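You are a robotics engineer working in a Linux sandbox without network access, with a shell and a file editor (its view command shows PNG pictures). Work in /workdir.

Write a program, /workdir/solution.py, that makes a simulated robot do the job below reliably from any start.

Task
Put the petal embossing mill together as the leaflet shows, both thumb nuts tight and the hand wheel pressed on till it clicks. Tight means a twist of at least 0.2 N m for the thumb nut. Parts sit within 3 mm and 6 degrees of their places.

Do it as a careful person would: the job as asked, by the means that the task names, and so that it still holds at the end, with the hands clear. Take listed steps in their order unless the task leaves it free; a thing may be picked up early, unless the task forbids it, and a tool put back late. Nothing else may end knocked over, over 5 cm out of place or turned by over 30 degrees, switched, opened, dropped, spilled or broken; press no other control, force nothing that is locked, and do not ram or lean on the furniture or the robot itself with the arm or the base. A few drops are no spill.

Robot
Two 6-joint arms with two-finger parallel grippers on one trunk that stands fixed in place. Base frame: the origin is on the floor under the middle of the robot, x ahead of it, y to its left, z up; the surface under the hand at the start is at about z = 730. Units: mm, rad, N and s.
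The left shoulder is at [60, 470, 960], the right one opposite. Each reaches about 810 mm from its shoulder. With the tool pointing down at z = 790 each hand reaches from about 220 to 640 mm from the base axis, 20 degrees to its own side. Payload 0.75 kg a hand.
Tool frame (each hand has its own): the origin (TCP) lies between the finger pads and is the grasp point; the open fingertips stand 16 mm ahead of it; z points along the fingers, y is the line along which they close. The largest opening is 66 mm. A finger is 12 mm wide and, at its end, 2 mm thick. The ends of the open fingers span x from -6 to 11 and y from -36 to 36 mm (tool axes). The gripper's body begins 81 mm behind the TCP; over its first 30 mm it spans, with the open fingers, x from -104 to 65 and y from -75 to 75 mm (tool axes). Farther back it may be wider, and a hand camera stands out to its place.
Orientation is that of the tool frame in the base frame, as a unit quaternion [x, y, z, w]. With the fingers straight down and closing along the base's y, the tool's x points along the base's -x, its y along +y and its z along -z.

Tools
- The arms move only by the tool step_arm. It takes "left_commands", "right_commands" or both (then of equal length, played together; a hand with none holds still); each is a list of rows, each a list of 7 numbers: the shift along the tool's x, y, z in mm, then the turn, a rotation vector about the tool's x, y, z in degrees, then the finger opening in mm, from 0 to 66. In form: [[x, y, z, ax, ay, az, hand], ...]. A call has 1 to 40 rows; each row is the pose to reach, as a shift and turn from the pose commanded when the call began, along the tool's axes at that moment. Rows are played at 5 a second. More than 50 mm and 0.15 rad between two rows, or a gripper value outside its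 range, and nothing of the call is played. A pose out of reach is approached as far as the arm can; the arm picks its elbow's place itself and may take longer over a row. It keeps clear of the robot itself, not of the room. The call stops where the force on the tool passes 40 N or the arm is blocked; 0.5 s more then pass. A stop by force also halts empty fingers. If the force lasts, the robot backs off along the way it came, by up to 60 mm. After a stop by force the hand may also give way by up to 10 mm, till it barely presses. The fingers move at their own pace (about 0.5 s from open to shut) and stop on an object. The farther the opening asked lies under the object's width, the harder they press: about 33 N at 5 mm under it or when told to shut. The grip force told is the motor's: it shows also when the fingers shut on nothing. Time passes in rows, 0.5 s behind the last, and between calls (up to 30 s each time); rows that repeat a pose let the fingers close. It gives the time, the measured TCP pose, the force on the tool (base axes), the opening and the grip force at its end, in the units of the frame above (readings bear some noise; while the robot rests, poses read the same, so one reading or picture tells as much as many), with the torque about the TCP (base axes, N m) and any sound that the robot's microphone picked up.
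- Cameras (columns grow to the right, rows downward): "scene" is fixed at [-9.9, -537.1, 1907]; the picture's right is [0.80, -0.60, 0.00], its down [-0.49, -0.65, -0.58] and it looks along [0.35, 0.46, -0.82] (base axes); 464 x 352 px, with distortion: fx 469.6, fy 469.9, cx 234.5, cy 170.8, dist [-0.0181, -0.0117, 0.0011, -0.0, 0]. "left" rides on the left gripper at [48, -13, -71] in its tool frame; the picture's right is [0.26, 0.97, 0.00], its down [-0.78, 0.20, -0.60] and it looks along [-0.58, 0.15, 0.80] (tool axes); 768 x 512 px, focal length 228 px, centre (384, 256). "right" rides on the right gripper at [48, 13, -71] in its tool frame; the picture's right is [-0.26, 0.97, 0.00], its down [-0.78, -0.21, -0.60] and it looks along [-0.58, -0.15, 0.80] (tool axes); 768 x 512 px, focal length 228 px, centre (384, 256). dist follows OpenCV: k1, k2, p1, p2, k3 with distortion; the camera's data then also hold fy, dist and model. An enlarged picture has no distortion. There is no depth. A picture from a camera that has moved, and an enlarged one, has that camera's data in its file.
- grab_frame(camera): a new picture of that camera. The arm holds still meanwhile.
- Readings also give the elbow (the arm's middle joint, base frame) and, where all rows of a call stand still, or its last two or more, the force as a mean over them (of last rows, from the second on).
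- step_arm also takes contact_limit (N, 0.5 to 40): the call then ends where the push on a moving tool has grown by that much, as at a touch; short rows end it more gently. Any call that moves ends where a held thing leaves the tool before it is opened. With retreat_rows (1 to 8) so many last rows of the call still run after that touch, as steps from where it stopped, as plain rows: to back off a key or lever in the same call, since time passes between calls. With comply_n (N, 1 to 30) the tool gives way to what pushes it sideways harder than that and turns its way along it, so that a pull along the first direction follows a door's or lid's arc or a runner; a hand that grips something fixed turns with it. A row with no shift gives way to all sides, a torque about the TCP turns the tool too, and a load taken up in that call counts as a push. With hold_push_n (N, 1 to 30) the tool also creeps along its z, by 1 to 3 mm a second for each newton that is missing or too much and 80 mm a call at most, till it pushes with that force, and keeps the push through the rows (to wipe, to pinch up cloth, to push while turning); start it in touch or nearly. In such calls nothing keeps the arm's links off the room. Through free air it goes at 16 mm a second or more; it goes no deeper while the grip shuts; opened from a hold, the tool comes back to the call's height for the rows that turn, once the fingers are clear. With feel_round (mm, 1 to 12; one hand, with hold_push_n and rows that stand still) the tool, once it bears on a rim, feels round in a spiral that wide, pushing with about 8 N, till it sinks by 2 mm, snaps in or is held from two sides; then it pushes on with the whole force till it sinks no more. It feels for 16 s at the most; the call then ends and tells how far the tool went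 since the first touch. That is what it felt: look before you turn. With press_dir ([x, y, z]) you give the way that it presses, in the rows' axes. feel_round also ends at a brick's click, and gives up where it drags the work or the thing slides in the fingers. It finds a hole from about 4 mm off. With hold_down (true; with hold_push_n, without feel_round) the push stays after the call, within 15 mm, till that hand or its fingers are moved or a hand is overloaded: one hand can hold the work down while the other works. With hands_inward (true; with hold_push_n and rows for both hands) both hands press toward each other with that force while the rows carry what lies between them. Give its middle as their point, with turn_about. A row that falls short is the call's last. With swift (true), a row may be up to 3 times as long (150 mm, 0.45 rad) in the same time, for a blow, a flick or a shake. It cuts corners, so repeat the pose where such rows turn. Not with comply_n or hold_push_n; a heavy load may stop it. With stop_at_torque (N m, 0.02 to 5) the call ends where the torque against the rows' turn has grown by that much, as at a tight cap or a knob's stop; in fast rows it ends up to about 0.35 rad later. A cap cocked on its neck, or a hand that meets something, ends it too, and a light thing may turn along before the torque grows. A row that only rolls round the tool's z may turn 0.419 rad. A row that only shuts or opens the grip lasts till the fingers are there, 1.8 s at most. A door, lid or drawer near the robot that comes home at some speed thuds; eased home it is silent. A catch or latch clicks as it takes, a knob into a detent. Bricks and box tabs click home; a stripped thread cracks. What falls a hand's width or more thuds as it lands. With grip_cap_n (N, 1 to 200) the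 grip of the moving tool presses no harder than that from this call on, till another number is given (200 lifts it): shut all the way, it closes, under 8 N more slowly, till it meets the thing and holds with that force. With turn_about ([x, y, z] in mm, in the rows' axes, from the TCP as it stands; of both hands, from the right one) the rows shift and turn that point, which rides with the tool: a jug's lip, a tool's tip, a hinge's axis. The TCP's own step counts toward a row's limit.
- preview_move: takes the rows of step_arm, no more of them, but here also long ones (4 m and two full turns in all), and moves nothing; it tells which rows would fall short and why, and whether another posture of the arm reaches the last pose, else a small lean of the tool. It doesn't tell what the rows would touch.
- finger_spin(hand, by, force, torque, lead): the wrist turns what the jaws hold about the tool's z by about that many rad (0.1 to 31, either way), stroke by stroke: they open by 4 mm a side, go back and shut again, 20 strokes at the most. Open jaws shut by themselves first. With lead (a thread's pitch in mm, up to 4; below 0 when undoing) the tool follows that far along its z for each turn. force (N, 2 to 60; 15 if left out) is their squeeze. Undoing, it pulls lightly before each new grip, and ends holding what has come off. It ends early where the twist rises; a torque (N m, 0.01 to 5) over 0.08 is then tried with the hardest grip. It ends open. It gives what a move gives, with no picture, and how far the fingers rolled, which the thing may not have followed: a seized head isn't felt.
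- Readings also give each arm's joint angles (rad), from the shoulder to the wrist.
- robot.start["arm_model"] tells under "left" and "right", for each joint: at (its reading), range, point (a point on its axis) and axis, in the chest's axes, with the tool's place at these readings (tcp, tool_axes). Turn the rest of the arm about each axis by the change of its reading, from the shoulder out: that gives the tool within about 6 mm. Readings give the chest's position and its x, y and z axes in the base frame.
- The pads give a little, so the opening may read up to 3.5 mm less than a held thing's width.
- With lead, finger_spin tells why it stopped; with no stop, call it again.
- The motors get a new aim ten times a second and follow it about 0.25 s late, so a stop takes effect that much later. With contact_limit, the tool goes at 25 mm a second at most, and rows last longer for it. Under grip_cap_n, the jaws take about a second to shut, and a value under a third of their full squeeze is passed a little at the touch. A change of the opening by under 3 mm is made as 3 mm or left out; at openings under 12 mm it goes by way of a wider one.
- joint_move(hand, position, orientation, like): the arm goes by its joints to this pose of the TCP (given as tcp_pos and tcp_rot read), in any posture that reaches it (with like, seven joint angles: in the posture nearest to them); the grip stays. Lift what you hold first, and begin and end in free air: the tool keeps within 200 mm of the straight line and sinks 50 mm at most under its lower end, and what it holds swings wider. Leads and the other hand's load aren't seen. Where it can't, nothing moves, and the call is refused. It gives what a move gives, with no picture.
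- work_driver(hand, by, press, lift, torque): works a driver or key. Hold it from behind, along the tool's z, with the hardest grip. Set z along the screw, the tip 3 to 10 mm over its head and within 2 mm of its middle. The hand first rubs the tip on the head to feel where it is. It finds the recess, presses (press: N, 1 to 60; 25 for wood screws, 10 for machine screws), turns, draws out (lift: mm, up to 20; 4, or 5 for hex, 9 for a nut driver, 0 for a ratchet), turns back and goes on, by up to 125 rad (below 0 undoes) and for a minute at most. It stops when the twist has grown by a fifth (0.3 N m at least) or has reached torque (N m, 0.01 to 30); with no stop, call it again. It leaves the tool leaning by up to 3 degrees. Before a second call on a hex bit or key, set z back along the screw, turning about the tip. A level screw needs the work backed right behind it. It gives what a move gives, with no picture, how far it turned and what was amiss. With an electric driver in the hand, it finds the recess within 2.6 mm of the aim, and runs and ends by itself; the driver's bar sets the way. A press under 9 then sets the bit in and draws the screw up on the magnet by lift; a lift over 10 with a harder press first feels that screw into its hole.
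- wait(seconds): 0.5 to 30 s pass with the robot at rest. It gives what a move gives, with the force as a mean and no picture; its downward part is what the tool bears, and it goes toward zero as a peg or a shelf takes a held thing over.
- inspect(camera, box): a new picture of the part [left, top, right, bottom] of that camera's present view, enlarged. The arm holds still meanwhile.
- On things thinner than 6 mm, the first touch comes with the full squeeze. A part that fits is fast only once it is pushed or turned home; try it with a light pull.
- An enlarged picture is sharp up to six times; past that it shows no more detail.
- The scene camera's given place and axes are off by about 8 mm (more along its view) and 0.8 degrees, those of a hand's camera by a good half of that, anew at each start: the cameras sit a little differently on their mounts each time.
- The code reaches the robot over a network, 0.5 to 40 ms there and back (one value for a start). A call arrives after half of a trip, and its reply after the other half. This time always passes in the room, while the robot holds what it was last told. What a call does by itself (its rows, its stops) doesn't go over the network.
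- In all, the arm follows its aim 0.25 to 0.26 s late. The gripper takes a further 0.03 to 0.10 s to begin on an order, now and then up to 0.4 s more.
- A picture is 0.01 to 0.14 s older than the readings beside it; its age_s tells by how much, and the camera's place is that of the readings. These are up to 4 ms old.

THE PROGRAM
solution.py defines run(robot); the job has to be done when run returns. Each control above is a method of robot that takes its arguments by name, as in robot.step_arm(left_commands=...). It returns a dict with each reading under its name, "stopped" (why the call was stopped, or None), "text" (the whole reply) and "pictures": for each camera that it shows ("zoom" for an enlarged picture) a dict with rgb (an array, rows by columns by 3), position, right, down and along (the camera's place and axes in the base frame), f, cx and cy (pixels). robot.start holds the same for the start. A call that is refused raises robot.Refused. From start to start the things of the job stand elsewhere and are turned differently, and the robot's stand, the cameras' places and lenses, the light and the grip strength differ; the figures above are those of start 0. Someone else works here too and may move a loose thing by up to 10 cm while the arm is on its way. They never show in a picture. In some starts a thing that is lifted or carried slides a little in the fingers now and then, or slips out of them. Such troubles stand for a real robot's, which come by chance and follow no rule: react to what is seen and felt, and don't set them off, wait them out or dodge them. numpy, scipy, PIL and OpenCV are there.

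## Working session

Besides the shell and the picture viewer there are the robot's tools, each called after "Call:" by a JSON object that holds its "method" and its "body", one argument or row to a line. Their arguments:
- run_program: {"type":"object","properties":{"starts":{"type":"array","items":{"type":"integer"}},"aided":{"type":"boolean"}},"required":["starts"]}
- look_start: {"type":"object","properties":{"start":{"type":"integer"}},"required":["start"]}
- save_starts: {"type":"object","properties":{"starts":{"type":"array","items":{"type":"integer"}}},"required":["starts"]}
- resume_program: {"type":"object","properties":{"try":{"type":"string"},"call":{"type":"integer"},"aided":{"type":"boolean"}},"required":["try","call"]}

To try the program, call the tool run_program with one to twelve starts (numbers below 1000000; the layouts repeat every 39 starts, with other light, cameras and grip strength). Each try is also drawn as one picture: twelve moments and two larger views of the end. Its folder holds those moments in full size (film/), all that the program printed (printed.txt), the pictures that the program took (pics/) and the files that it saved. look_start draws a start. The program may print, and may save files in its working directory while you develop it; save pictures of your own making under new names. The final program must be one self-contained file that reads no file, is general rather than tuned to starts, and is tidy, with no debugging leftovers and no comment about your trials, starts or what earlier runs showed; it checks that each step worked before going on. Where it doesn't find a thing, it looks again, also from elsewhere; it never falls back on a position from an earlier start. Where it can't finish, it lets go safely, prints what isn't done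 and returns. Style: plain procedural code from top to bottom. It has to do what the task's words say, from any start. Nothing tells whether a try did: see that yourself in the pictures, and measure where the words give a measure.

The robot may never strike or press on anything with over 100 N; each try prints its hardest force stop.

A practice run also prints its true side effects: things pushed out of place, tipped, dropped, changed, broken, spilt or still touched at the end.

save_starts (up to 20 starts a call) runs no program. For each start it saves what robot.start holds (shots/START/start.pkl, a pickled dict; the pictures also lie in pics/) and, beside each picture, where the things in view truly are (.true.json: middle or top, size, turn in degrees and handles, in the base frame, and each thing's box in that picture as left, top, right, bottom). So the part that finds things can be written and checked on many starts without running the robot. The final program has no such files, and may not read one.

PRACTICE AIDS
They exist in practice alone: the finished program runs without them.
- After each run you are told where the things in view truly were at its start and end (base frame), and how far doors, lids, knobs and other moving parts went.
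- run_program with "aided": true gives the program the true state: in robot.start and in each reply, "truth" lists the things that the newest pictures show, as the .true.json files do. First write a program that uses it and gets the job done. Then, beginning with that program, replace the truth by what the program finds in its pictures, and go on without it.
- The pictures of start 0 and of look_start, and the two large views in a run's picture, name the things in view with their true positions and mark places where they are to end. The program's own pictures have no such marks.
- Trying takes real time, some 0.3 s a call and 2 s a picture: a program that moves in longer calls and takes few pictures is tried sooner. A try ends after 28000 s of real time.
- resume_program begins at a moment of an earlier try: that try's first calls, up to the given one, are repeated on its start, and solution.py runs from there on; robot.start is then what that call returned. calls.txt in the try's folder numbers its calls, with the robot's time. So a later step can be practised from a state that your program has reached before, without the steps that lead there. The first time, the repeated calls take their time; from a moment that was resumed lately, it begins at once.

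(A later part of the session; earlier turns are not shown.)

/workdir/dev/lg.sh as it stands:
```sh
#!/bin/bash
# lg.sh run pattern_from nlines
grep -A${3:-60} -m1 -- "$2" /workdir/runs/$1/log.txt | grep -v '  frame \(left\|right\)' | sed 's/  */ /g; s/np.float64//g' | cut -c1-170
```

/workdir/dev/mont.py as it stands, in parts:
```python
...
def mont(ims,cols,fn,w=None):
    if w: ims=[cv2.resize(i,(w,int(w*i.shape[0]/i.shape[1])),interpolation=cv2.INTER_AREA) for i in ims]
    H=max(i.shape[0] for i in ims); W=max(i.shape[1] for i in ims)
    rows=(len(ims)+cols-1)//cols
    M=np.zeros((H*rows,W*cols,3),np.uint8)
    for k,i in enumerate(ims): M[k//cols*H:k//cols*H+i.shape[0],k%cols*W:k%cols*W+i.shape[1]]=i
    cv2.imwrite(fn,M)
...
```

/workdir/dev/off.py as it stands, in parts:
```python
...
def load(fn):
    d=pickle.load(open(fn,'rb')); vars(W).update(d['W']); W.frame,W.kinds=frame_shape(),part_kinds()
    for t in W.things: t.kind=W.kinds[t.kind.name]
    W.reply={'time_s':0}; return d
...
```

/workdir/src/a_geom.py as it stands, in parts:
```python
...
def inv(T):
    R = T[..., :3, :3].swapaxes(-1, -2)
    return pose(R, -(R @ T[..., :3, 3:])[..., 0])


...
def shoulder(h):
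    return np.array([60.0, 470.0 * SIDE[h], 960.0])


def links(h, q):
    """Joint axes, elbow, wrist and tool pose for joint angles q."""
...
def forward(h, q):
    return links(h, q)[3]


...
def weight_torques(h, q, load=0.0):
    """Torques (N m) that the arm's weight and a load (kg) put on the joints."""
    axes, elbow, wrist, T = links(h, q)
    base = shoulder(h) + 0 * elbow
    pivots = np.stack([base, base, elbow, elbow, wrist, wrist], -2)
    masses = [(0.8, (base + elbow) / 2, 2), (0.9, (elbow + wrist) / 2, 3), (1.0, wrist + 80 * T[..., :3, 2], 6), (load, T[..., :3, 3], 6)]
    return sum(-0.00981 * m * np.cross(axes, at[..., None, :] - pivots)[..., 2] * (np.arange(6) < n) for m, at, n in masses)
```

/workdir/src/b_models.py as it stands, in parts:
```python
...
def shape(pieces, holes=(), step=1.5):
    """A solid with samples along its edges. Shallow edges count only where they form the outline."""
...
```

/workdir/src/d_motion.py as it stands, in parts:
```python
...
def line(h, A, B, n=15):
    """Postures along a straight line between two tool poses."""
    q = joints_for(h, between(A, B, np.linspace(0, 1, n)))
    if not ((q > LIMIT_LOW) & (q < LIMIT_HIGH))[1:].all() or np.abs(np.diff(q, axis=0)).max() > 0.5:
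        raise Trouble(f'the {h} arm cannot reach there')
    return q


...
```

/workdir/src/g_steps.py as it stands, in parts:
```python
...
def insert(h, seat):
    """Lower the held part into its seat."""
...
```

```bash
cd /workdir; for s in 0 7 12; do echo "#### $s"; grep "=====\|TROUBLE\|pushed\| seat \|stopped\|plan \|gripped\|bring" runs/013_start$s/log.txt | grep -v show | sed 's/  */ /g; s/np.float64//g' | cut -c1-190; done
```

```text
#### 0
[ 182.7 243] stopped time_s: 182.7
stopped in row 25 (left hand): the force on the tool passed its limit at 40 N (the readings are from after the stop); the commanded pose is now the measured one
[ 183.5 244] search: the left arm was stopped: stopped in row 25 (left hand): the force on the tool passed its limit at 40 N (the readings are from after the stop); the commanded pose is now
[ 184.9 245] stopped time_s: 184.9
stopped in row 5 (left hand): the force on the tool passed its limit at 40 N (the readings are from after the stop); the commanded pose is now the measured one
[ 185.6 247] search: the left arm was stopped: stopped in row 5 (left hand): the force on the tool passed its limit at 40 N (the readings are from after the stop); the commanded pose is now 
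[ 230.1 303] ===== 0 rubber roller
[ 230.1 304] direct rubber roller ('left', (1.9786813448881273)) seat [1.13 3.05]
[ 230.1 304] pick plan left 1.98 width 33.20 tool z [-0.09 -0.25 -0.96] x [ 0.02 -0.97 0.25] q [0.24 0.55 1.84 0.34 0.83 1.51]
[ 244.5 322] gripped 33.10 of 33.20 33.60
[ 246.2 327] bring 1.40 tool z [ 0.48 -0.24 -0.84] x [-0.13 -0.97 0.21] q [ 0.77 0.96 0.99 -0.28 0.68 2.37]
[ 264.1 367] pushed 16.78 of 17 left [ 0.01 0.52 -0.11] [-0.23 0.04 -0.19]
[ 267.7 375] seat rubber roller 0.81 [-0.51 -0.54 0.76] [ 0.02 -0. 0.04]
[ 269.0 376] ===== 1 bearing block
[ 269.0 377] direct bearing block None seat [0.54 inf]
[ 269.0 377] pick plan left 6.45 width 28.20 tool z [ 0.36 0.48 -0.8 ] x [0.48 0.64 0.6 ] q [ 1.09 0.72 1.78 -0.69 1.08 -0.73]
[ 291.0 406] gripped 26.60 of 28.20 32.90
[ 292.7 411] relay plan 4.81 [409.97 148.22 739.36] up [-0. 0. 1.]
[ 308.3 438] direct bearing block ('left', (0.8343983814102984)) seat [0.54 inf]
[ 308.3 438] pick plan left 0.83 width 19.10 tool z [ 0.01 -0.38 -0.92] x [ 0. 0.92 -0.38] q [ 0.62 0.62 1.79 0.56 0.6 -1.48]
[ 321.0 455] gripped 17.60 of 19.10 33.20
[ 322.7 459] bring 0.60 tool z [ 0.37 0. -0.93] x [-0.93 -0. -0.37] q [ 0.73 0.96 0.84 -0.32 1.09 0.78]
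[ 338.5 496] pushed 52.94 of 53 left [ 0.85 -0.13 -0.43] [-0.15 -1.01 -0.45]
[ 342.1 502] seat bearing block 0.76 [-0.29 -0.32 0.34] [ 0.2 0.09 -0.17]
[ 343.4 504] ===== 2 bearing block
[ 343.4 504] direct bearing block ('right', (1.5183114549409067)) seat [ inf 0.99]
[ 343.4 504] pick plan right 1.52 width 19.10 tool z [-0.4 0.45 -0.8 ] x [-0.53 0.59 0.6 ] q [0.68 0.96 1.2 0.76 1.14 1.23]
[ 359.1 524] gripped 17.60 of 19.10 32.40
[ 360.8 528] bring 1.06 tool z [ 0.61 -0. -0.79] x [0.79 0.01 0.61] q [ 0.85 1. 0.85 -0.59 0.92 -1.94]
[ 385.4 576] pushed 52.71 of 53 left [-0.18 0.33 0.08] [0.15 0.44 0.05]
[ 389.3 584] seat bearing block 0.82 [ 0.28 0.38 -0.02] [ 0.09 0.3 -0.04]
[ 390.6 585] ===== 3 brass roller
[ 390.6 588] direct brass roller ('right', (1.2785368878115082)) seat [0.31 0.49]
[ 390.6 588] pick plan right 1.28 width 33.20 tool z [ 0.08 -0.38 -0.92] x [-0.04 -0.92 0.38] q [ 0.66 0.7 1.57 -0.38 1.1 -0.58]
[ 408.9 610] gripped 33.10 of 33.20 32.90
[ 410.6 614] bring 0.51 tool z [ 0.46 0.38 -0.8 ] x [-0.19 0.93 0.33] q [ 0.79 1.03 0.76 -0.07 0.72 2.38]
[ 428.4 646] stopped time_s: 428.4
stopped (right hand): the force on the tool passed its limit at 40 N (the readings are from after the stop); the commanded pose is now the measured one
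[ 430.9 650] TROUBLE the right arm was stopped: stopped (right hand): the force on the tool passed its limit at 40 N (the readings are from after the stop); the commanded pose is now the mea
[ 431.9 652] bring 0.51 tool z [ 0.46 0.38 -0.8 ] x [-0.19 0.93 0.33] q [ 0.79 1.03 0.75 -0.06 0.72 2.37]
[ 433.6 655] stopped time_s: 433.6
stopped in row 4 (right hand): the force on the tool passed its limit at 40 N (the readings are from after the stop); the commanded pose is now the measured one
[ 434.4 656] TROUBLE the right arm was stopped: stopped in row 4 (right hand): the force on the tool passed its limit at 40 N (the readings are from after the stop); the commanded pose is no
[ 435.4 658] bring 0.51 tool z [ 0.46 0.38 -0.8 ] x [-0.19 0.93 0.33] q [ 0.79 1.03 0.75 -0.06 0.72 2.37]
[ 436.6 660] stopped time_s: 436.6
stopped in row 4 (right hand): the force on the tool passed its limit at 40 N (the readings are from after the stop); the commanded pose is now the measured one
[ 437.4 661] TROUBLE the right arm was stopped: stopped in row 4 (right hand): the force on the tool passed its limit at 40 N (the readings are from after the stop); the commanded pose is no
[ 438.4 662] bring 0.51 tool z [ 0.46 0.38 -0.8 ] x [-0.19 0.93 0.33] q [ 0.79 1.03 0.75 -0.06 0.72 2.37]
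[ 440.2 665] stopped time_s: 440.2
stopped in row 4 (right hand): the force on the tool passed its limit at 40 N (the readings are from after the stop); the commanded pose is now the measured one
[ 440.9 666] TROUBLE the right arm was stopped: stopped in row 4 (right hand): the force on the tool passed its limit at 40 N (the readings are from after the stop); the commanded pose is no
#### 7
[ 120.5 168] ===== 0 rubber roller
[ 120.5 170] direct rubber roller ('left', (0.5081571358592173)) seat [0.28 0.39]
[ 120.5 170] pick plan left 0.51 width 33.20 tool z [-0.09 0.15 -0.98] x [0.01 0.99 0.15] q [ 0.54 0.42 2.11 -0.15 0.78 -0.9 ]
[ 132.7 185] gripped 33.00 of 33.20 32.90
[ 134.4 189] bring 0.44 tool z [ 0.25 0.13 -0.96] x [-0.03 0.99 0.13] q [ 0.94 1.06 0.71 -0.32 1.35 -0.51]
[ 152.8 221] pushed 16.73 of 17 left [ 0.15 -0.03 0.01] [-0.14 0.28 0.23]
[ 156.3 227] seat rubber roller 0.82 [-0.9 0.49 0.53] [ 0.03 0. -0.1 ]
[ 157.7 228] ===== 1 bearing block
[ 157.7 229] direct bearing block ('left', (0.5026602973866081)) seat [0.43 inf]
[ 157.7 229] pick plan left 0.50 width 19.10 tool z [ 0.13 0.02 -0.99] x [-0.98 -0.14 -0.13] q [ 0.26 0.47 2.02 -0.13 0.54 0.52]
[ 171.5 246] gripped 17.70 of 19.10 32.60
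[ 173.2 249] bring 0.64 tool z [ 0.13 -0. -0.99] x [-0.99 0. -0.13] q [ 0.8 0.77 1.16 -0.13 1.13 0.87]
[ 188.1 282] pushed 52.86 of 53 left [-0.04 0.85 -0.17] [ 0.03 -0.64 -0.23]
[ 192.2 289] seat bearing block 0.78 [-0.11 -0.35 0.24] [ 0.17 0.18 -0.11]
[ 193.5 290] ===== 2 bearing block
[ 193.5 291] direct bearing block ('right', (0.8768019614799655)) seat [1.02 0.45]
[ 193.5 291] pick plan right 0.88 width 19.10 tool z [-0.26 0.27 -0.93] x [ 0.65 -0.66 -0.38] q [ 0.63 0.92 1.16 0.41 1.14 -1.89]
[ 211.4 316] gripped 17.70 of 19.10 33.40
[ 213.1 319] bring 0.86 tool z [ 0.38 0. -0.92] x [-0.92 -0.01 -0.38] q [ 0.94 0.82 1.11 -0.37 0.98 1.11]
[ 224.5 347] pushed 7.07 of 53 left [ -0.02 -0.6 -45.93] [-0.07 0.39 -0.34]
[ 236.6 378] pushed 53.22 of 53 left [ 0.03 -0.13 -0.36] [0.52 0.23 0.22]
[ 240.6 385] seat bearing block 0.70 [-0.32 0.21 0.84] [-0.49 0.04 -0.14]
[ 241.8 386] ===== 3 brass roller
[ 241.8 392] direct brass roller ('right', (0.8166826825977587)) seat [0.13 0.2 ]
[ 241.8 392] pick plan right 0.82 width 33.20 tool z [ 0.09 -0. -1. ] x [-0. -1. 0.] q [ 0.69 0.37 2.17 -0.11 0.53 -0.78]
[ 260.5 416] gripped 33.00 of 33.20 32.90
[ 262.2 420] bring 0.31 tool z [ 0.5 0.01 -0.86] x [ 0. -1. -0.01] q [ 1.04 1.01 0.75 -0.49 1.13 -0.36]
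[ 278.4 456] pushed 14.30 of 15 left [ 0.51 -0.7 -1.14] [0.43 0.26 0.19]
[ 282.4 464] seat brass roller 0.74 [-1.46 0.7 1.3 ] [-0.03 0. 0.07]
[ 283.7 465] ===== 4 pressure block
[ 283.7 465] direct pressure block ('left', (1.3664070341604382)) seat [0.84 inf]
[ 283.7 465] pick plan left 1.37 width 19.10 tool z [ 0. -0. -1.] x [-0.88 -0.48 -0. ] q [ 0.62 0.56 1.86 -0.03 0.73 1.16]
[ 299.1 486] gripped 17.70 of 19.10 32.90
[ 300.8 490] bring 1.62 tool z [ 0.01 0.01 -1. ] x [-1. 0. -0.01] q [ 0.77 0.82 0.96 -0.04 1.37 0.81]
[ 310.3 512] pushed 19.95 of 20 left [-0.84 0.48 -0.09] [ 0.16 0.59 -0.1 ]
[ 313.8 521] seat pressure block 0.86 [ 0.4 0.32 -0.26] [ 0.26 -0.39 -0.05]
[ 315.1 522] ===== 5 pressure block
[ 315.1 523] direct pressure block ('right', (1.4789563938963628)) seat [1.51 0.99]
[ 315.1 523] pick plan right 1.48 width 19.10 tool z [-0.1 0.09 -0.99] x [ 0.76 -0.64 -0.13] q [ 0.3 0.93 1.11 0.12 1.17 -2.17]
[ 334.5 546] gripped 17.70 of 19.10 32.50
[ 336.2 551] relay plan 5.24 [303.68 -91.84 739.52] up [-0. 0. 1.]
[ 351.1 576] direct pressure block ('right', (1.2934160862809878)) seat [1.51 0.99]
[ 351.1 576] pick plan right 1.29 width 19.10 tool z [-0.06 -0.11 -0.99] x [-0.49 -0.86 0.13] q [ 1. 0.73 1.51 -0. 1.01 -0.03]
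[ 359.8 589] gripped 17.70 of 19.10 32.60
[ 361.5 592] bring 1.22 tool z [ 0.14 0.01 -0.99] x [0.99 0. 0.14] q [ 0.87 0.9 0.82 -0.11 1.31 -2.24]
[ 375.0 620] pushed 20.44 of 20 left [ 0.13 -0.01 0.51] [ 0.34 0.22 -0.15]
[ 378.9 627] seat pressure block 0.88 [-0.39 0.28 -0.92] [0.89 0.45 0.39]
[ 380.2 629] ===== 6 bridge plate
[ 380.2 630] direct bridge plate ('left', (0.3404783696622644)) seat [0.13 0.31]
[ 380.2 630] pick plan left 0.34 width 56 tool z [-0. -0.26 -0.97] x [ 0. 0.97 -0.26] q [ 0.26 0.72 1.53 0.31 0.86 -1.49]
[ 404.2 660] gripped 55.40 of 56 32.70
[ 405.9 665] bring 0.13 tool z [-0.01 -0.26 -0.97] x [-0. 0.97 -0.26] q [ 0.78 0.85 0.9 0.18 1.23 -0.8 ]
[ 409.8 674] TROUBLE the frame is not to be seen
[ 411.1 676] bring 0.13 tool z [-0.01 -0.26 -0.96] x [-0. 0.97 -0.26] q [ 0.78 0.85 0.89 0.18 1.24 -0.81]
[ 412.0 680] TROUBLE the frame is not to be seen
[ 413.3 682] bring 0.14 tool z [ 0.01 -0.28 -0.96] x [ 0.02 0.96 -0.28] q [ 0.78 0.82 0.96 0.18 1.17 -0.83]
[ 414.7 686] TROUBLE the frame is not to be seen
[ 416.0 688] bring 0.13 tool z [-0.01 -0.26 -0.96] x [-0. 0.96 -0.26] q [ 0.78 0.85 0.9 0.18 1.23 -0.81]
[ 417.1 692] TROUBLE the frame is not to be seen
#### 12
[ 88.8 135] ===== 0 rubber roller
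[ 88.8 137] direct rubber roller ('left', (1.033858513993085)) seat [0.15 0.52]
[ 88.8 137] pick plan left 1.03 width 33.20 tool z [-0.09 0.26 -0.96] x [0.02 0.96 0.26] q [ 0.57 0.31 2.33 -0.26 0.73 -0.89]
[ 99.9 151] gripped 33.00 of 33.20 32.30
[ 101.6 156] bring 0.29 tool z [-0. 0.26 -0.97] x [-0.01 0.97 0.26] q [ 0.91 0.96 0.91 -0.16 1.48 -0.72]
[ 116.5 186] pushed 16.43 of 17 left [-0.3 0.02 -0.06] [-0.07 0.18 -0.22]
[ 120.0 192] seat rubber roller 0.80 [ 0.22 -0.01 0.24] [-0.01 -0. 0.25]
[ 121.2 193] ===== 1 bearing block
[ 121.2 193] direct bearing block ('left', (0.5951209998188811)) seat [0.42 inf]
[ 121.2 193] pick plan left 0.60 width 19.10 tool z [ 0.01 0. -1. ] x [-0.39 -0.92 -0.01] q [ 0.27 0.3 2.35 -0. 0.48 1.35]
[ 137.8 211] gripped 17.60 of 19.10 32.80
[ 139.5 215] bring 0.46 tool z [-0.01 -0. -1. ] x [-1. -0.01 0.01] q [0.75 0.6 1.47 0.01 1.07 0.65]
[ 157.1 254] pushed 51.70 of 53 left [ 0.42 -0.66 0.09] [-1.27 -1.01 -1.33]
[ 160.8 261] seat bearing block 0.76 [-0.21 0.19 0.04] [ 0.11 0.18 -0.06]
[ 162.1 262] ===== 2 bearing block
[ 162.1 262] direct bearing block ('left', (0.5289926208660635)) seat [0.43 0.48]
[ 162.1 262] pick plan left 0.53 width 19.10 tool z [-0.04 -0.13 -0.99] x [ 0.33 0.93 -0.14] q [ 1.16 0.97 1. 0.1 1.05 -0.89]
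[ 176.8 280] gripped 17.60 of 19.10 32.90
[ 178.5 283] bring 0.57 tool z [ 0.13 -0. -0.99] x [-0.99 -0.01 -0.13] q [ 0.95 0.87 0.96 -0.11 1.22 0.89]
[ 194.7 320] pushed 50.93 of 53 left [ 0.33 -0.02 -0.14] [-0.48 -0.61 -0.4 ]
[ 198.0 327] seat bearing block 0.73 [-0.3 -0.23 0.49] [0.05 0.18 0.07]
[ 199.3 329] ===== 3 brass roller
[ 199.3 338] direct brass roller ('right', (0.9592569255695844)) seat [0.07 0.28]
[ 199.3 338] pick plan right 0.96 width 33.20 tool z [ 0.09 -0.26 -0.96] x [-0.02 -0.97 0.26] q [ 0.96 0.48 1.98 -0.27 0.87 -0.52]
[ 223.2 370] gripped 33.10 of 33.20 33.00
[ 224.9 374] bring 0.30 tool z [ 0.25 0.26 -0.93] x [-0.07 0.97 0.25] q [ 1.02 0.97 0.78 -0.09 1.04 2.47]
[ 242.3 412] pushed 13.89 of 15 left [ 0.25 -1.31 -1.29] [-0.44 0.23 -0.35]
[ 245.7 419] seat brass roller 0.74 [0.36 0.99 1.32] [-0.35 -0. 0.24]
[ 247.0 421] ===== 4 pressure block
[ 247.0 421] direct pressure block ('left', (2.0365492594156764)) seat [0.83 inf]
[ 247.0 421] pick plan left 2.04 width 19.10 tool z [-0.17 0.34 -0.93] x [-0.43 0.82 0.38] q [ 1.1 0.85 1.33 -0.01 1.34 -0.09]
[ 262.6 444] gripped 17.60 of 19.10 33.10
[ 264.3 448] bring 1.75 tool z [-0.39 -0.01 -0.92] x [-0.92 -0. 0.39] q [0.65 0.79 1.07 0.24 1.59 0.52]
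[ 274.0 471] pushed 19.61 of 20 left [ 0.42 -0.22 0.05] [0.3 0.37 0.3 ]
[ 277.4 480] seat pressure block 0.90 [-0.35 0.14 -0.29] [ 0.05 0.12 -0.02]
[ 278.7 481] ===== 5 pressure block
[ 278.7 482] direct pressure block ('left', (1.5990980004100397)) seat [0.91 1.2 ]
[ 278.7 482] pick plan left 1.60 width 19.10 tool z [ 0. 0. -1.] x [0.78 0.63 0. ] q [ 1.09 0.77 1.43 -0. 0.93 -1.47]
[ 289.4 496] TROUBLE the pressure block is not where it was
[ 292.9 504] direct pressure block ('left', (1.513858247895725)) seat [0.91 1.2 ]
[ 292.9 504] pick plan left 1.51 width 19.10 tool z [ 0.01 0. -1. ] x [0.38 0.93 0. ] q [ 1.1 1. 0.95 -0.01 1.17 -0.95]
[ 304.4 519] gripped 17.60 of 19.10 33.20
[ 306.1 524] TROUBLE there is no place to lay the pressure block down
[ 307.9 527] TROUBLE there is no place to lay the pressure block down
[ 309.6 530] TROUBLE there is no place to lay the pressure block down
```

```bash
cd /workdir; sed -n '/\[ *1[0-9][0-9]\.[0-9] /p' runs/013_start0/log.txt | cut -c1-140 | tail -42; grep -A22 -m1 "stopped time_s" runs/013_start0/log.txt | cut -c1-200 | head -14; dev/lg.sh 013_start0 "bring 0.51" 45 | grep -v show | cut -c1-200
```

```text
[ 112.5   167]   show 19 v33 hand wh 0.55 0.55
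[ 131.9   191]   show 20 v36 hand wh 0.62 0.58
[ 131.9   193]   show 21 v37 thumb n 0.77 0.77
[ 131.9   193]    settle [333] [np.float64(0.7)]
[ 131.9   193] found thumb nut [ 374.2  -278.85  749.25] up [0.01 0.   1.  ] yaw 60.00
[ 147.4   207]   show 22 v39 again 0.72 0.07
[ 147.4   207] gone thumb nut 0.00
[ 182.7   243] stopped time_s: 182.7
[ 183.5   244] search: the left arm was stopped: stopped in row 25 (left hand): the force on the tool passed its limit at 40 N (the readings
[ 184.9   245] stopped time_s: 184.9
[ 185.6   247] search: the left arm was stopped: stopped in row 5 (left hand): the force on the tool passed its limit at 40 N (the readings 
[ 182.7   243] stopped time_s: 182.7
left_tcp_pos: [479.8, 442.6, 906.8]
left_tcp_rot: [-0.539, 0.745, -0.315, -0.235]
left_ft_force: [2.0, 0.0, 0.3]
left_wrist_torque: [-0.04, -0.06, 0.19]
left_opening: 65.9
left_finger_force: 0.1
left_joint angles: [-0.271, 0.449, 0.0, 1.682, 0.785, 1.375, 0.672]
left_elbow: [237.1, 519.0, 1204.1]
right_tcp_pos: [366.7, -495.1, 1008.0]
right_tcp_rot: [0.038, 0.994, 0.016, 0.096]
right_ft_force: [-2.9, 1.1, -3.4]
right_wrist_torque: [-0.16, -0.35, 0.0]
right_opening: 65.9
[ 410.6 614] bring 0.51 tool z [ 0.46 0.38 -0.8 ] x [-0.19 0.93 0.33] q [ 0.79 1.03 0.76 -0.07 0.72 2.38]
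[ 418.9 628] frame seen True
[ 418.9 628] grip 0.72 [-0.05 0.01 -0.02] [ 0.01 -0.02 -0.01] opening 33.10
[ 420.8 631] arrive [ 0.15 -0.49 2.48] [-0.22 -0.06 -0.13]
[ 422.4 634] arrive [ 0.73 -1.14 2.4 ] [ 0.06 0.09 -0.01]
[ 424.0 637] arrive [-0.23 0.79 3.61] [ 0.16 -0.13 0.16]
[ 425.6 640] arrive [0.11 0.29 2.05] [ 0.04 -0.3 -0.04]
[ 426.9 644] frame seen True
[ 426.9 644] grip 0.71 [-0.03 0. 0.05] [ 0.01 -0.06 -0.02] opening 33.10
[ 428.4 646] stopped time_s: 428.4
left_tcp_pos: [361.0, 505.2, 1009.3]
left_tcp_rot: [0.028, 0.995, 0.016, 0.092]
left_ft_force: [3.6, -0.1, 3.0]
left_wrist_torque: [-0.03, 0.3, 0.04]
left_opening: 25.6
left_finger_force: 0.0
left_joint angles: [-0.112, -0.288, 0.0, 2.056, -0.009, 1.187, -0.166]
left_elbow: [32.1, 467.2, 1264.8]
right_tcp_pos: [561.1, 18.2, 858.1]
right_tcp_rot: [0.666, 0.678, 0.311, 0.023]
right_ft_force: [10.0, 8.5, 0.1]
right_wrist_torque: [-0.07, 0.2, -0.01]
right_opening: 33.1
right_finger_force: 33.3
right_joint angles: [0.782, 1.009, 0.0, 0.731, -0.051, 0.768, 2.358]
right_elbow: [263.0, -269.0, 1069.2]
chest position: [-0.1, -0.0, 960.1]
chest axes: [[1.0, 0.0, -0.0001], [0.0, 1.0, 0.0], [0.0001, 0.0, 1.0]]
hardest press of base, trunk or arm so far: 39 N
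stops so far: 3, the hardest at 40 N
stopped (right hand): the force on the tool passed its limit at 40 N (the readings are from after the stop); the commanded pose is now the measured one
[ 430.9 650] TROUBLE the right arm was stopped: stopped (right hand): the force on the tool passed its limit at 40 N (the readings are from after the stop); the commanded
[ 431.9 652] bring 0.51 tool z [ 0.46 0.38 -0.8 ] x [-0.19 0.93 0.33] q [ 0.79 1.03 0.75 -0.06 0.72 2.37]
[ 433.6 655] stopped time_s: 433.6
left_tcp_pos: [360.9, 505.2, 1009.3]
left_tcp_rot: [0.028, 0.995, 0.016, 0.092]
left_ft_force: [-1.7, -0.6, -1.0]
left_wrist_torque: [-0.01, -0.06, 0.01]
```

```bash
cd /workdir; grep -n "hardest\|stops so far" runs/013_start0/log.txt; awk '$0 ~ /(17[0-9]|18[0-9]|16[0-9])\.[0-9]/' runs/013_start0/calls.txt | cut -c1-220 | head -20; sed -n 1,45p runs/013_start0/log.txt | grep -v settle | cut -c1-130; cat > /tmp/t.py <<'E'
import sys; sys.path.insert(0,'/workdir/dev')
from off import *
run='013_start0'
d=load(f'/workdir/runs/{run}/state.pkl')
for k in d['kept']:
    if k['f']<240 and k['t']<235: print(k['n'],k['hand'],k['t'],k['q'],forward(k['hand'],k['q'])[:3,3])
E
python /tmp/t.py
```

```text
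77:stops so far: 1, the hardest at 40 N
101:hardest press of base, trunk or arm so far: 39 N
102:stops so far: 2, the hardest at 40 N
346:hardest press of base, trunk or arm so far: 39 N
347:stops so far: 3, the hardest at 40 N
371:hardest press of base, trunk or arm so far: 39 N
372:stops so far: 4, the hardest at 40 N
396:hardest press of base, trunk or arm so far: 39 N
397:stops so far: 5, the hardest at 40 N
421:hardest press of base, trunk or arm so far: 39 N
422:stops so far: 6, the hardest at 40 N
67 163.8 s step_arm
68 166.2 s step_arm
69 166.2 s grab_frame
70 174.9 s step_arm
71 177.2 s step_arm
72 182.7 s step_arm
73 183.5 s joint_move
74 184.9 s step_arm
75 185.6 s joint_move
76 188.8 s step_arm
77 188.8 s grab_frame
[   0.0     3] mount left 0.91 [ 5.16  1.21 -9.39]
[   0.0     4] mount right 0.78 [ 1.4  -2.54  0.27]
[   3.4     8]   frame right 0.66 [ 2.08 -0.59 -4.8 ] [ 0.5   1.74 -0.  ] 0.29
[  10.7    19]   show 0 v3 frame 0.70
[  10.7    19]   frame right 0.70 [-3.27 13.35  2.7 ] [1.34 2.08 0.64] 2.54
[  19.2    31]   show 1 v5 frame 0.73
[  19.2    31]   frame right 0.73 [ 2.27 -1.5  -1.13] [-0.07 -0.4  -0.39] 0.61
[  25.0    40]   show 2 v7 frame 0.70
[  25.0    40]   frame right 0.70 [ 0.13 -0.45  0.17] [-0.03  0.02 -0.01] 0.15
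[  41.7    60]   show 3 v9 frame 0.69
[  41.7    60]   frame left 0.69 [-5.22 14.9  -3.25] [ 2.74 -1.12 -1.97] 1.58
[  49.6    70]   show 4 v11 frame 0.71
[  49.6    70]   frame left 0.71 [-0.76  1.14 -0.96] [0.09 0.   0.01] 0.24
[  55.0    78]   show 5 v13 frame 0.68
[  55.0    78]   frame left 0.68 [0.99 1.01 1.93] [-0.18 -0.16  0.23] 2.43
[  55.0    79] board [534.44  27.68 739.36] [ 0.   -0.   -0.25] (816.8161010742188, 340.938720703125)
[  55.0    80]   show 6 v14 bridge  0.33 0.26
[  55.0    83]   show 7 v15 feed ta 0.42 0.42
[  55.0    86]   show 8 v16 pressur 0.93 0.93
[  55.0    86] found pressure block [646.94 -76.3  746.83] up [-0.  0.  1.] yaw 15.35
[  61.0    92]   show 9 v18 rubber  0.76 0.76
[  61.0    92] found rubber roller [446.18 307.71 764.82] up [-0.09  0.01  1.  ] yaw -0.26
[  61.0    94]   show 10 v19 bridge  0.31 0.24
[  61.0    97]   show 11 v20 feed ta 0.38 0.38
[  61.0   100]   show 12 v21 thumb n 0.74 0.74
[  61.0   100] found thumb nut [526.94 303.89 751.12] up [-0.04  0.06  1.  ] yaw 135.18
[  61.0   101]   show 13 v22 pressur 0.91 0.91
[  61.0   101] found pressure block [547.15 388.34 746.84] up [ 0.01 -0.    1.  ] yaw 3.86
[  73.2   113]   show 14 v24 brass r 0.78 0.78
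[  73.2   113] found brass roller [ 443.22 -262.45  765.06] up [-0.09  0.    1.  ] yaw 179.77
[  73.2   113] holder at [ 622.6  -183.02  751.36] 534.02
[  80.6   123]   show 15 v26 bridge  0.89 0.89
[  80.6   123] found bridge plate [625.23 297.17 753.65] up [-0.01 -0.    1.  ] yaw 179.80
[  87.9   133]   show 16 v28 feed ta 0.77 0.77
[  87.9   133] found feed table [399.17  40.69 755.43] up [ 0.01 -0.05  1.  ] yaw -68.16
[  87.9   135]   show 17 v29 bearing 0.84 0.84
[  87.9   135] found bearing block [385.64 -36.4  753.89] up [-0.01 -0.01  1.  ] yaw 131.68
0 left 3.4 [ 0.69  0.08  1.41 -0.    1.67  0.69] [ 351.84  228.   1079.93]
1 right 3.4 [ 0.98  0.66  0.81 -0.    1.69  0.98] [352.67 -32.95 993.6 ]
2 right 10.7 [0.7  0.68 0.88 0.23 1.17 1.4 ] [505.16 -44.08 978.29]
4 right 19.2 [ 0.48  0.79  0.82  0.59  1.28 -1.38] [547.19 -95.16 955.23]
6 right 25.0 [ 0.71  0.69  0.85  0.15  1.15 -2.6 ] [518.07 -44.76 981.4 ]
8 left 41.7 [0.7  0.71 0.8  0.07 1.24 2.51] [522.28  63.16 979.31]
10 left 49.6 [0.73 0.51 1.21 0.02 1.03 0.37] [484.34  84.19 967.33]
12 left 55.0 [ 0.42  0.68  1.06  0.57  1.22 -1.62] [541.9  145.26 939.83]
17 left 61.0 [ 0.41  0.58  1.13 -0.14  1.5  -1.47] [529.59 298.94 942.02]
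23 right 73.2 [0.37 0.73 0.83 0.15 1.69 0.19] [ 535.35 -252.57  950.22]
25 left 80.6 [ 0.69  0.87  0.73 -0.07  1.11  1.9 ] [570.61  63.78 921.08]
27 left 87.9 [ 1.08  0.76  0.83 -0.23  1.61  0.27] [355.27  16.87 935.49]
30 left 94.8 [ 0.19  0.7   0.92 -0.06  1.31 -2.72] [632.17 374.35 937.22]
32 right 112.5 [0.12 0.69 0.96 0.28 1.24 2.53] [ 635.01 -345.26  945.03]
34 left 123.8 [ 0.14 -0.13  2.18  0.18  1.03 -0.3 ] [353.25 397.52 929.93]
35 right 131.9 [ 0.42 -0.18  2.19  0.    0.93 -1.29] [ 346.87 -340.    940.65]
38 left 147.4 [ 0.48  0.71  0.97 -0.09  1.1   2.79] [608.58 199.82 929.52]
40 right 166.2 [ 0.59  0.89  0.6  -0.13  1.3  -2.71] [ 606.65 -137.34  942.14]
41 left 188.8 [0.43 0.88 0.79 0.48 1.11 1.52] [607.39 124.92 908.37]
42 left 196.1 [ 1.39  0.6   1.41 -0.73  1.27  0.88] [271.05  14.98 892.14]
43 left 201.8 [-0.24  0.97  0.72  0.63  1.52 -2.65] [642.87 491.96 882.67]
44 right 216.3 [-0.22  1.    0.76  0.9   1.5   1.61] [ 650.63 -443.82  890.53]
46 left 228.5 [-0.2   0.31  1.77  0.4   1.44 -1.24] [412.25 461.78 907.75]
```

View /workdir/runs/013_start0/film.png

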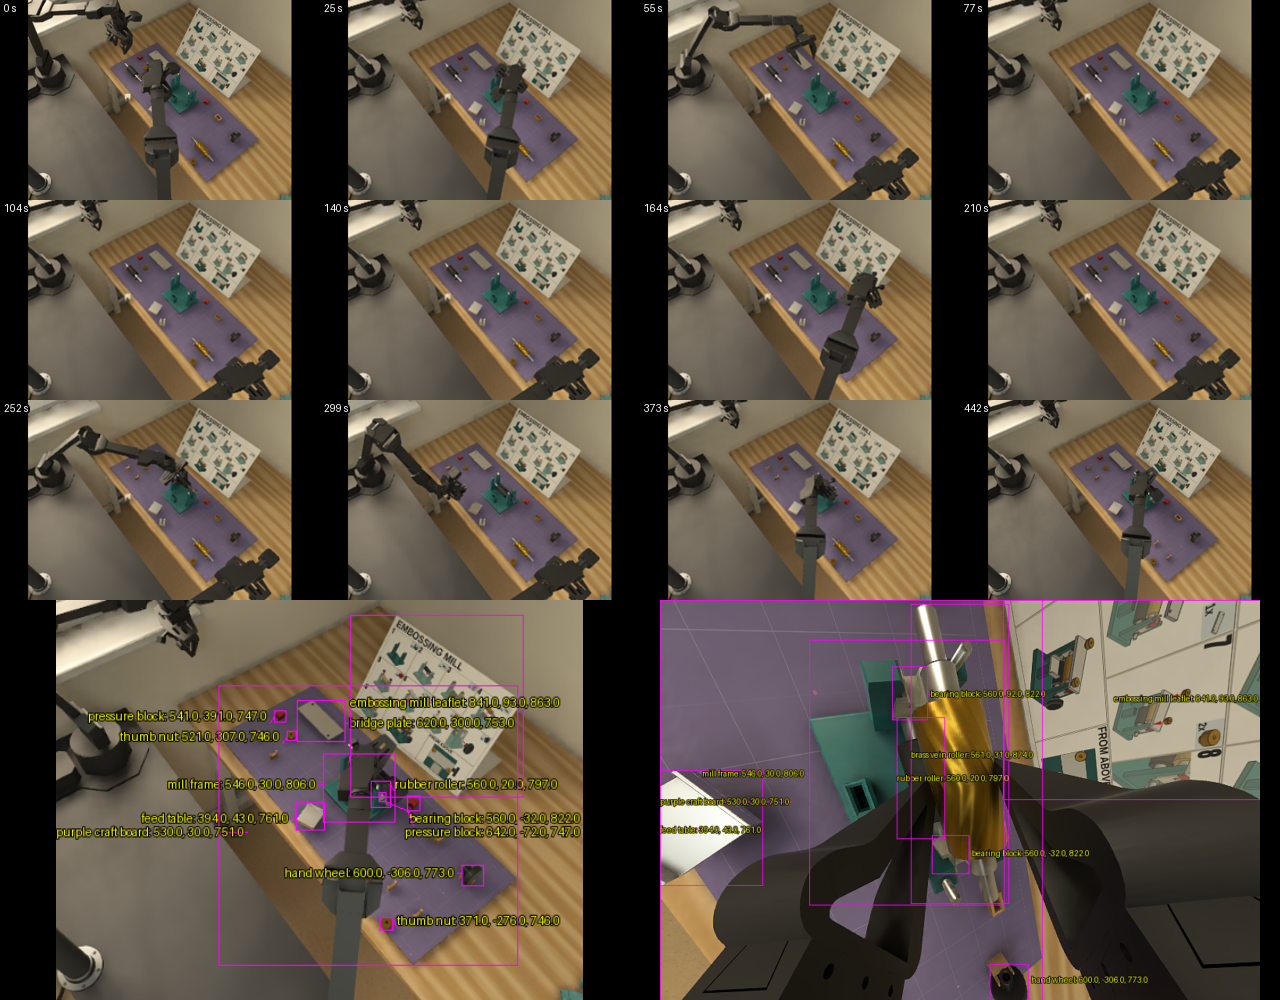

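```bash
cd /workdir; python - <<'E'
import sys; sys.path.insert(0,'dev')
from mont import *
ims=[cv2.imread(f'shots/{s}/pics/000_scene.png') for s in (0,1,2,3,4,5,6,7,8)]
ims=[(255*(i/255.)**0.7).astype(np.uint8) for i in ims]
mont(ims,3,'/tmp/m.jpg')
E
```

```text
(no output)
```

View /tmp/m.jpg

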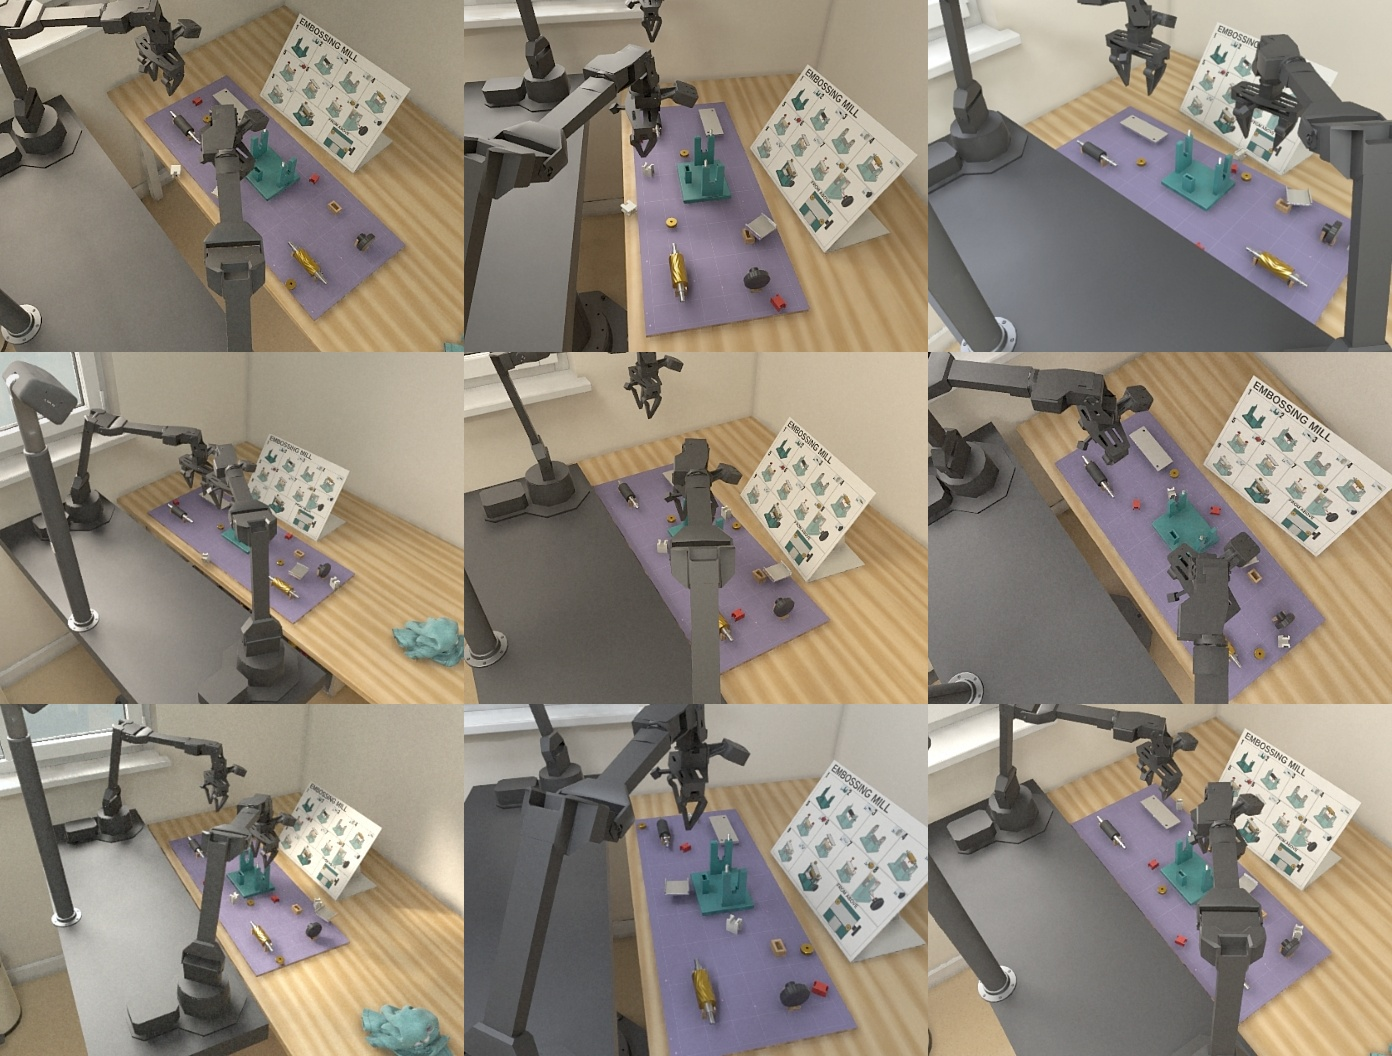

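```bash
cd /workdir; cat > /tmp/t.py <<'E'
import sys; sys.path.insert(0,'/workdir/dev')
from off import *
from mont import *
ims=[]
for s in (0,1,4,6,7,8):
    j=json.load(open(f'shots/{s}/pics/000_scene.json')); tr=json.load(open(f'shots/{s}/pics/000_scene.true.json'))
    b=[t for t in tr['things'] if 'board' in t['name']][0]['centre'] if 'things' in tr else [t for v in tr.values() if isinstance(v,list) for t in v if 'board' in t['name']][0]['centre']
    im=cv2.imread(f'shots/{s}/pics/000_scene.png')
    R=np.array([j['right'],j['down'],j['along']]); K=np.array([[j['f'],0,j['cx']],[0,j.get('fy',j['f']),j['cy']],[0,0,1]])
    gx,gy=np.meshgrid(np.arange(-300,600,2.),np.arange(900,200,-2.))
    P=np.c_[gx.ravel()+b[0],gy.ravel()+b[1],np.full(gx.size,730.)]
    x=(P-j['position'])@R.T
    uv=cv2.projectPoints(x,np.zeros(3),np.zeros(3),K,np.array(j.get('dist',[0]*5),float))[0].reshape(*gx.shape,2).astype(np.float32)
    o=cv2.remap(im,uv,None,cv2.INTER_LINEAR)
    for y in range(300,900,100): cv2.line(o,(0,(900-y)//2),(450,(900-y)//2),(0,0,255),1); cv2.putText(o,str(y),(0,(900-y)//2-2),0,0.4,(0,0,255))
    for xx in range(-200,600,200): cv2.line(o,((xx+300)//2,0),((xx+300)//2,350),(255,0,0),1)
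    cv2.putText(o,f'{s} {b}',(100,15),0,0.5,(0,0,0)); ims.append(o)
mont(ims,3,'/tmp/m.jpg')
E
python /tmp/t.py
```

```text
(no output)
```

View /tmp/m.jpg

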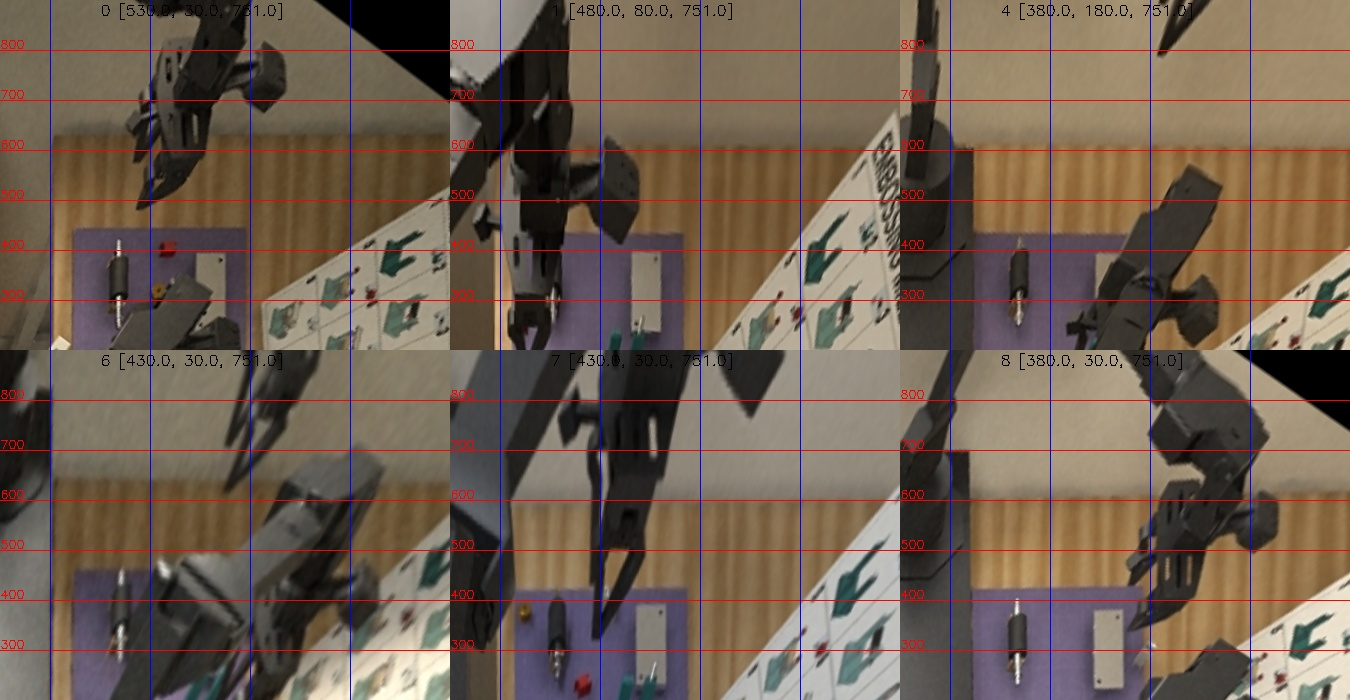

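```bash
cd /workdir; cat > /tmp/t.py <<'E'
import sys; sys.path.insert(0,'/workdir/dev')
from off import *
def jac(h,q):
    axes,elbow,wrist,T=links(h,q); s=shoulder(h)
    return np.r_[np.cross(axes,T[:3,3]-np.array([s,s,elbow,elbow,wrist,wrist])).T/1000,axes.T]
A=[];B=[];I=[]
for run in ('013_start0','013_start7','013_start12'):
    D=pickle.load(open(f'/workdir/runs/{run}/drives.pkl','rb'))
    for d in D:
        if d['learn']<0.85: continue
        h,q=d['h'],d['q']; M=np.linalg.inv(jac(h,q).T)[:3]; tw=np.abs(weight_torques(h,q,d['mass']))
        A.append(np.c_[-M*d['way'],(-M*d['way']*tw)[:,[1,2]],[0,0,-d['mass']]]); B.append(d['force']); I.append((run,h,d['t'],q[2],d['mass'],d['way']))
A=np.array(A);B=np.array(B)
x=np.linalg.lstsq(A.reshape(-1,A.shape[2]),B.ravel(),rcond=None)[0]; print(x,(A@x-B).std(),B.std())
for k in np.argsort(-np.linalg.norm(B,axis=1))[:14]: print(I[k],B[k],A[k]@x)
E
python /tmp/t.py; grep -A12 "stopped time_s" runs/013_start0/log.txt | grep "right_ft_force"
```

```text
[ 0.17  0.28  1.95  0.59 -0.01 -0.    0.2  -0.12 13.67] 2.9267786194490553 5.026278766914833
('013_start12', 'left', 172.7, np.float64(0.9931309793152595), 0, array([ 1,  1, -1,  1, -1,  1])) [-8.8 21.   2.7] [-8.56 20.57  3.67]
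('013_start12', 'left', 174.2, np.float64(1.0072566974489612), 0, array([ 1,  1, -1,  1, -1,  1])) [-7.6 20.5  3. ] [-8.49 20.17  3.72]
('013_start0', 'right', 356.4, np.float64(1.1936114129390387), 0, array([ 1,  1, -1,  1, -1, -1])) [-13.8 -11.8   5.1] [-13.17 -11.13   5.51]
('013_start0', 'right', 354.9, np.float64(1.1969867511678152), 0, array([ 1,  1, -1,  1, -1, -1])) [-14.2 -11.    5.7] [-13.14 -11.08   5.5 ]
('013_start7', 'left', 401.6, np.float64(1.5433080464335824), 0, array([ 1,  1, -1,  1, -1, -1])) [-14.6   4.    4.3] [-12.59   3.66   4.29]
('013_start7', 'left', 400.1, np.float64(1.5454675446927173), 0, array([ 1,  1, -1,  1, -1, -1])) [-14.6   4.1   3.7] [-12.55   3.7    4.38]
('013_start0', 'left', 331.1, np.float64(0.724332436551919), 0.03, array([ 1,  1,  1, -1, -1,  1])) [-10.7  10.4  -0.2] [ 1.94 -1.    4.29]
('013_start7', 'left', 141.0, np.float64(0.5651945090633721), 0.15, array([ 1,  1,  1, -1, -1,  1])) [-7.9 12.3 -1.9] [ 0.96 -0.77  2.55]
('013_start0', 'left', 253.8, np.float64(0.9252565859768979), 0.15, array([ 1,  1,  1, -1, -1,  1])) [-9.7 10.9 -0.5] [1.07 0.3  2.82]
('013_start7', 'right', 257.9, np.float64(2.17158422383136), 0, array([-1,  1, -1, -1, -1,  1])) [-10.   -5.8   4.1] [-7.5  -5.78  4.01]
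('013_start0', 'left', 318.4, np.float64(1.7963006478483576), 0, array([ 1,  1, -1,  1, -1, -1])) [-8.1  6.9  4.6] [-8.45  6.18  5.36]
('013_start12', 'right', 238.6, np.float64(0.71687751817741), 0.3, array([ 1,  1,  1, -1, -1,  1])) [-5.7 -9.5 -1.1] [-0.38 -1.89  0.5 ]
('013_start7', 'left', 142.6, np.float64(0.5811385897099115), 0.15, array([ 1,  1,  1, -1, -1,  1])) [ 6.2 -8.8  1.8] [ 0.93 -0.74  2.54]
('013_start7', 'right', 256.4, np.float64(2.175359768835152), 0, array([-1,  1, -1, -1, -1,  1])) [-6.4 -5.7  4.8] [-7.49 -5.74  4.07]
right_ft_force: [-2.9, 1.1, -3.4]
right_ft_force: [-2.2, 1.0, -2.8]
right_ft_force: [10.0, 8.5, 0.1]
right_ft_force: [9.6, 8.8, 1.2]
right_ft_force: [9.2, 8.7, 0.9]
right_ft_force: [1.0, -1.3, -1.4]
```

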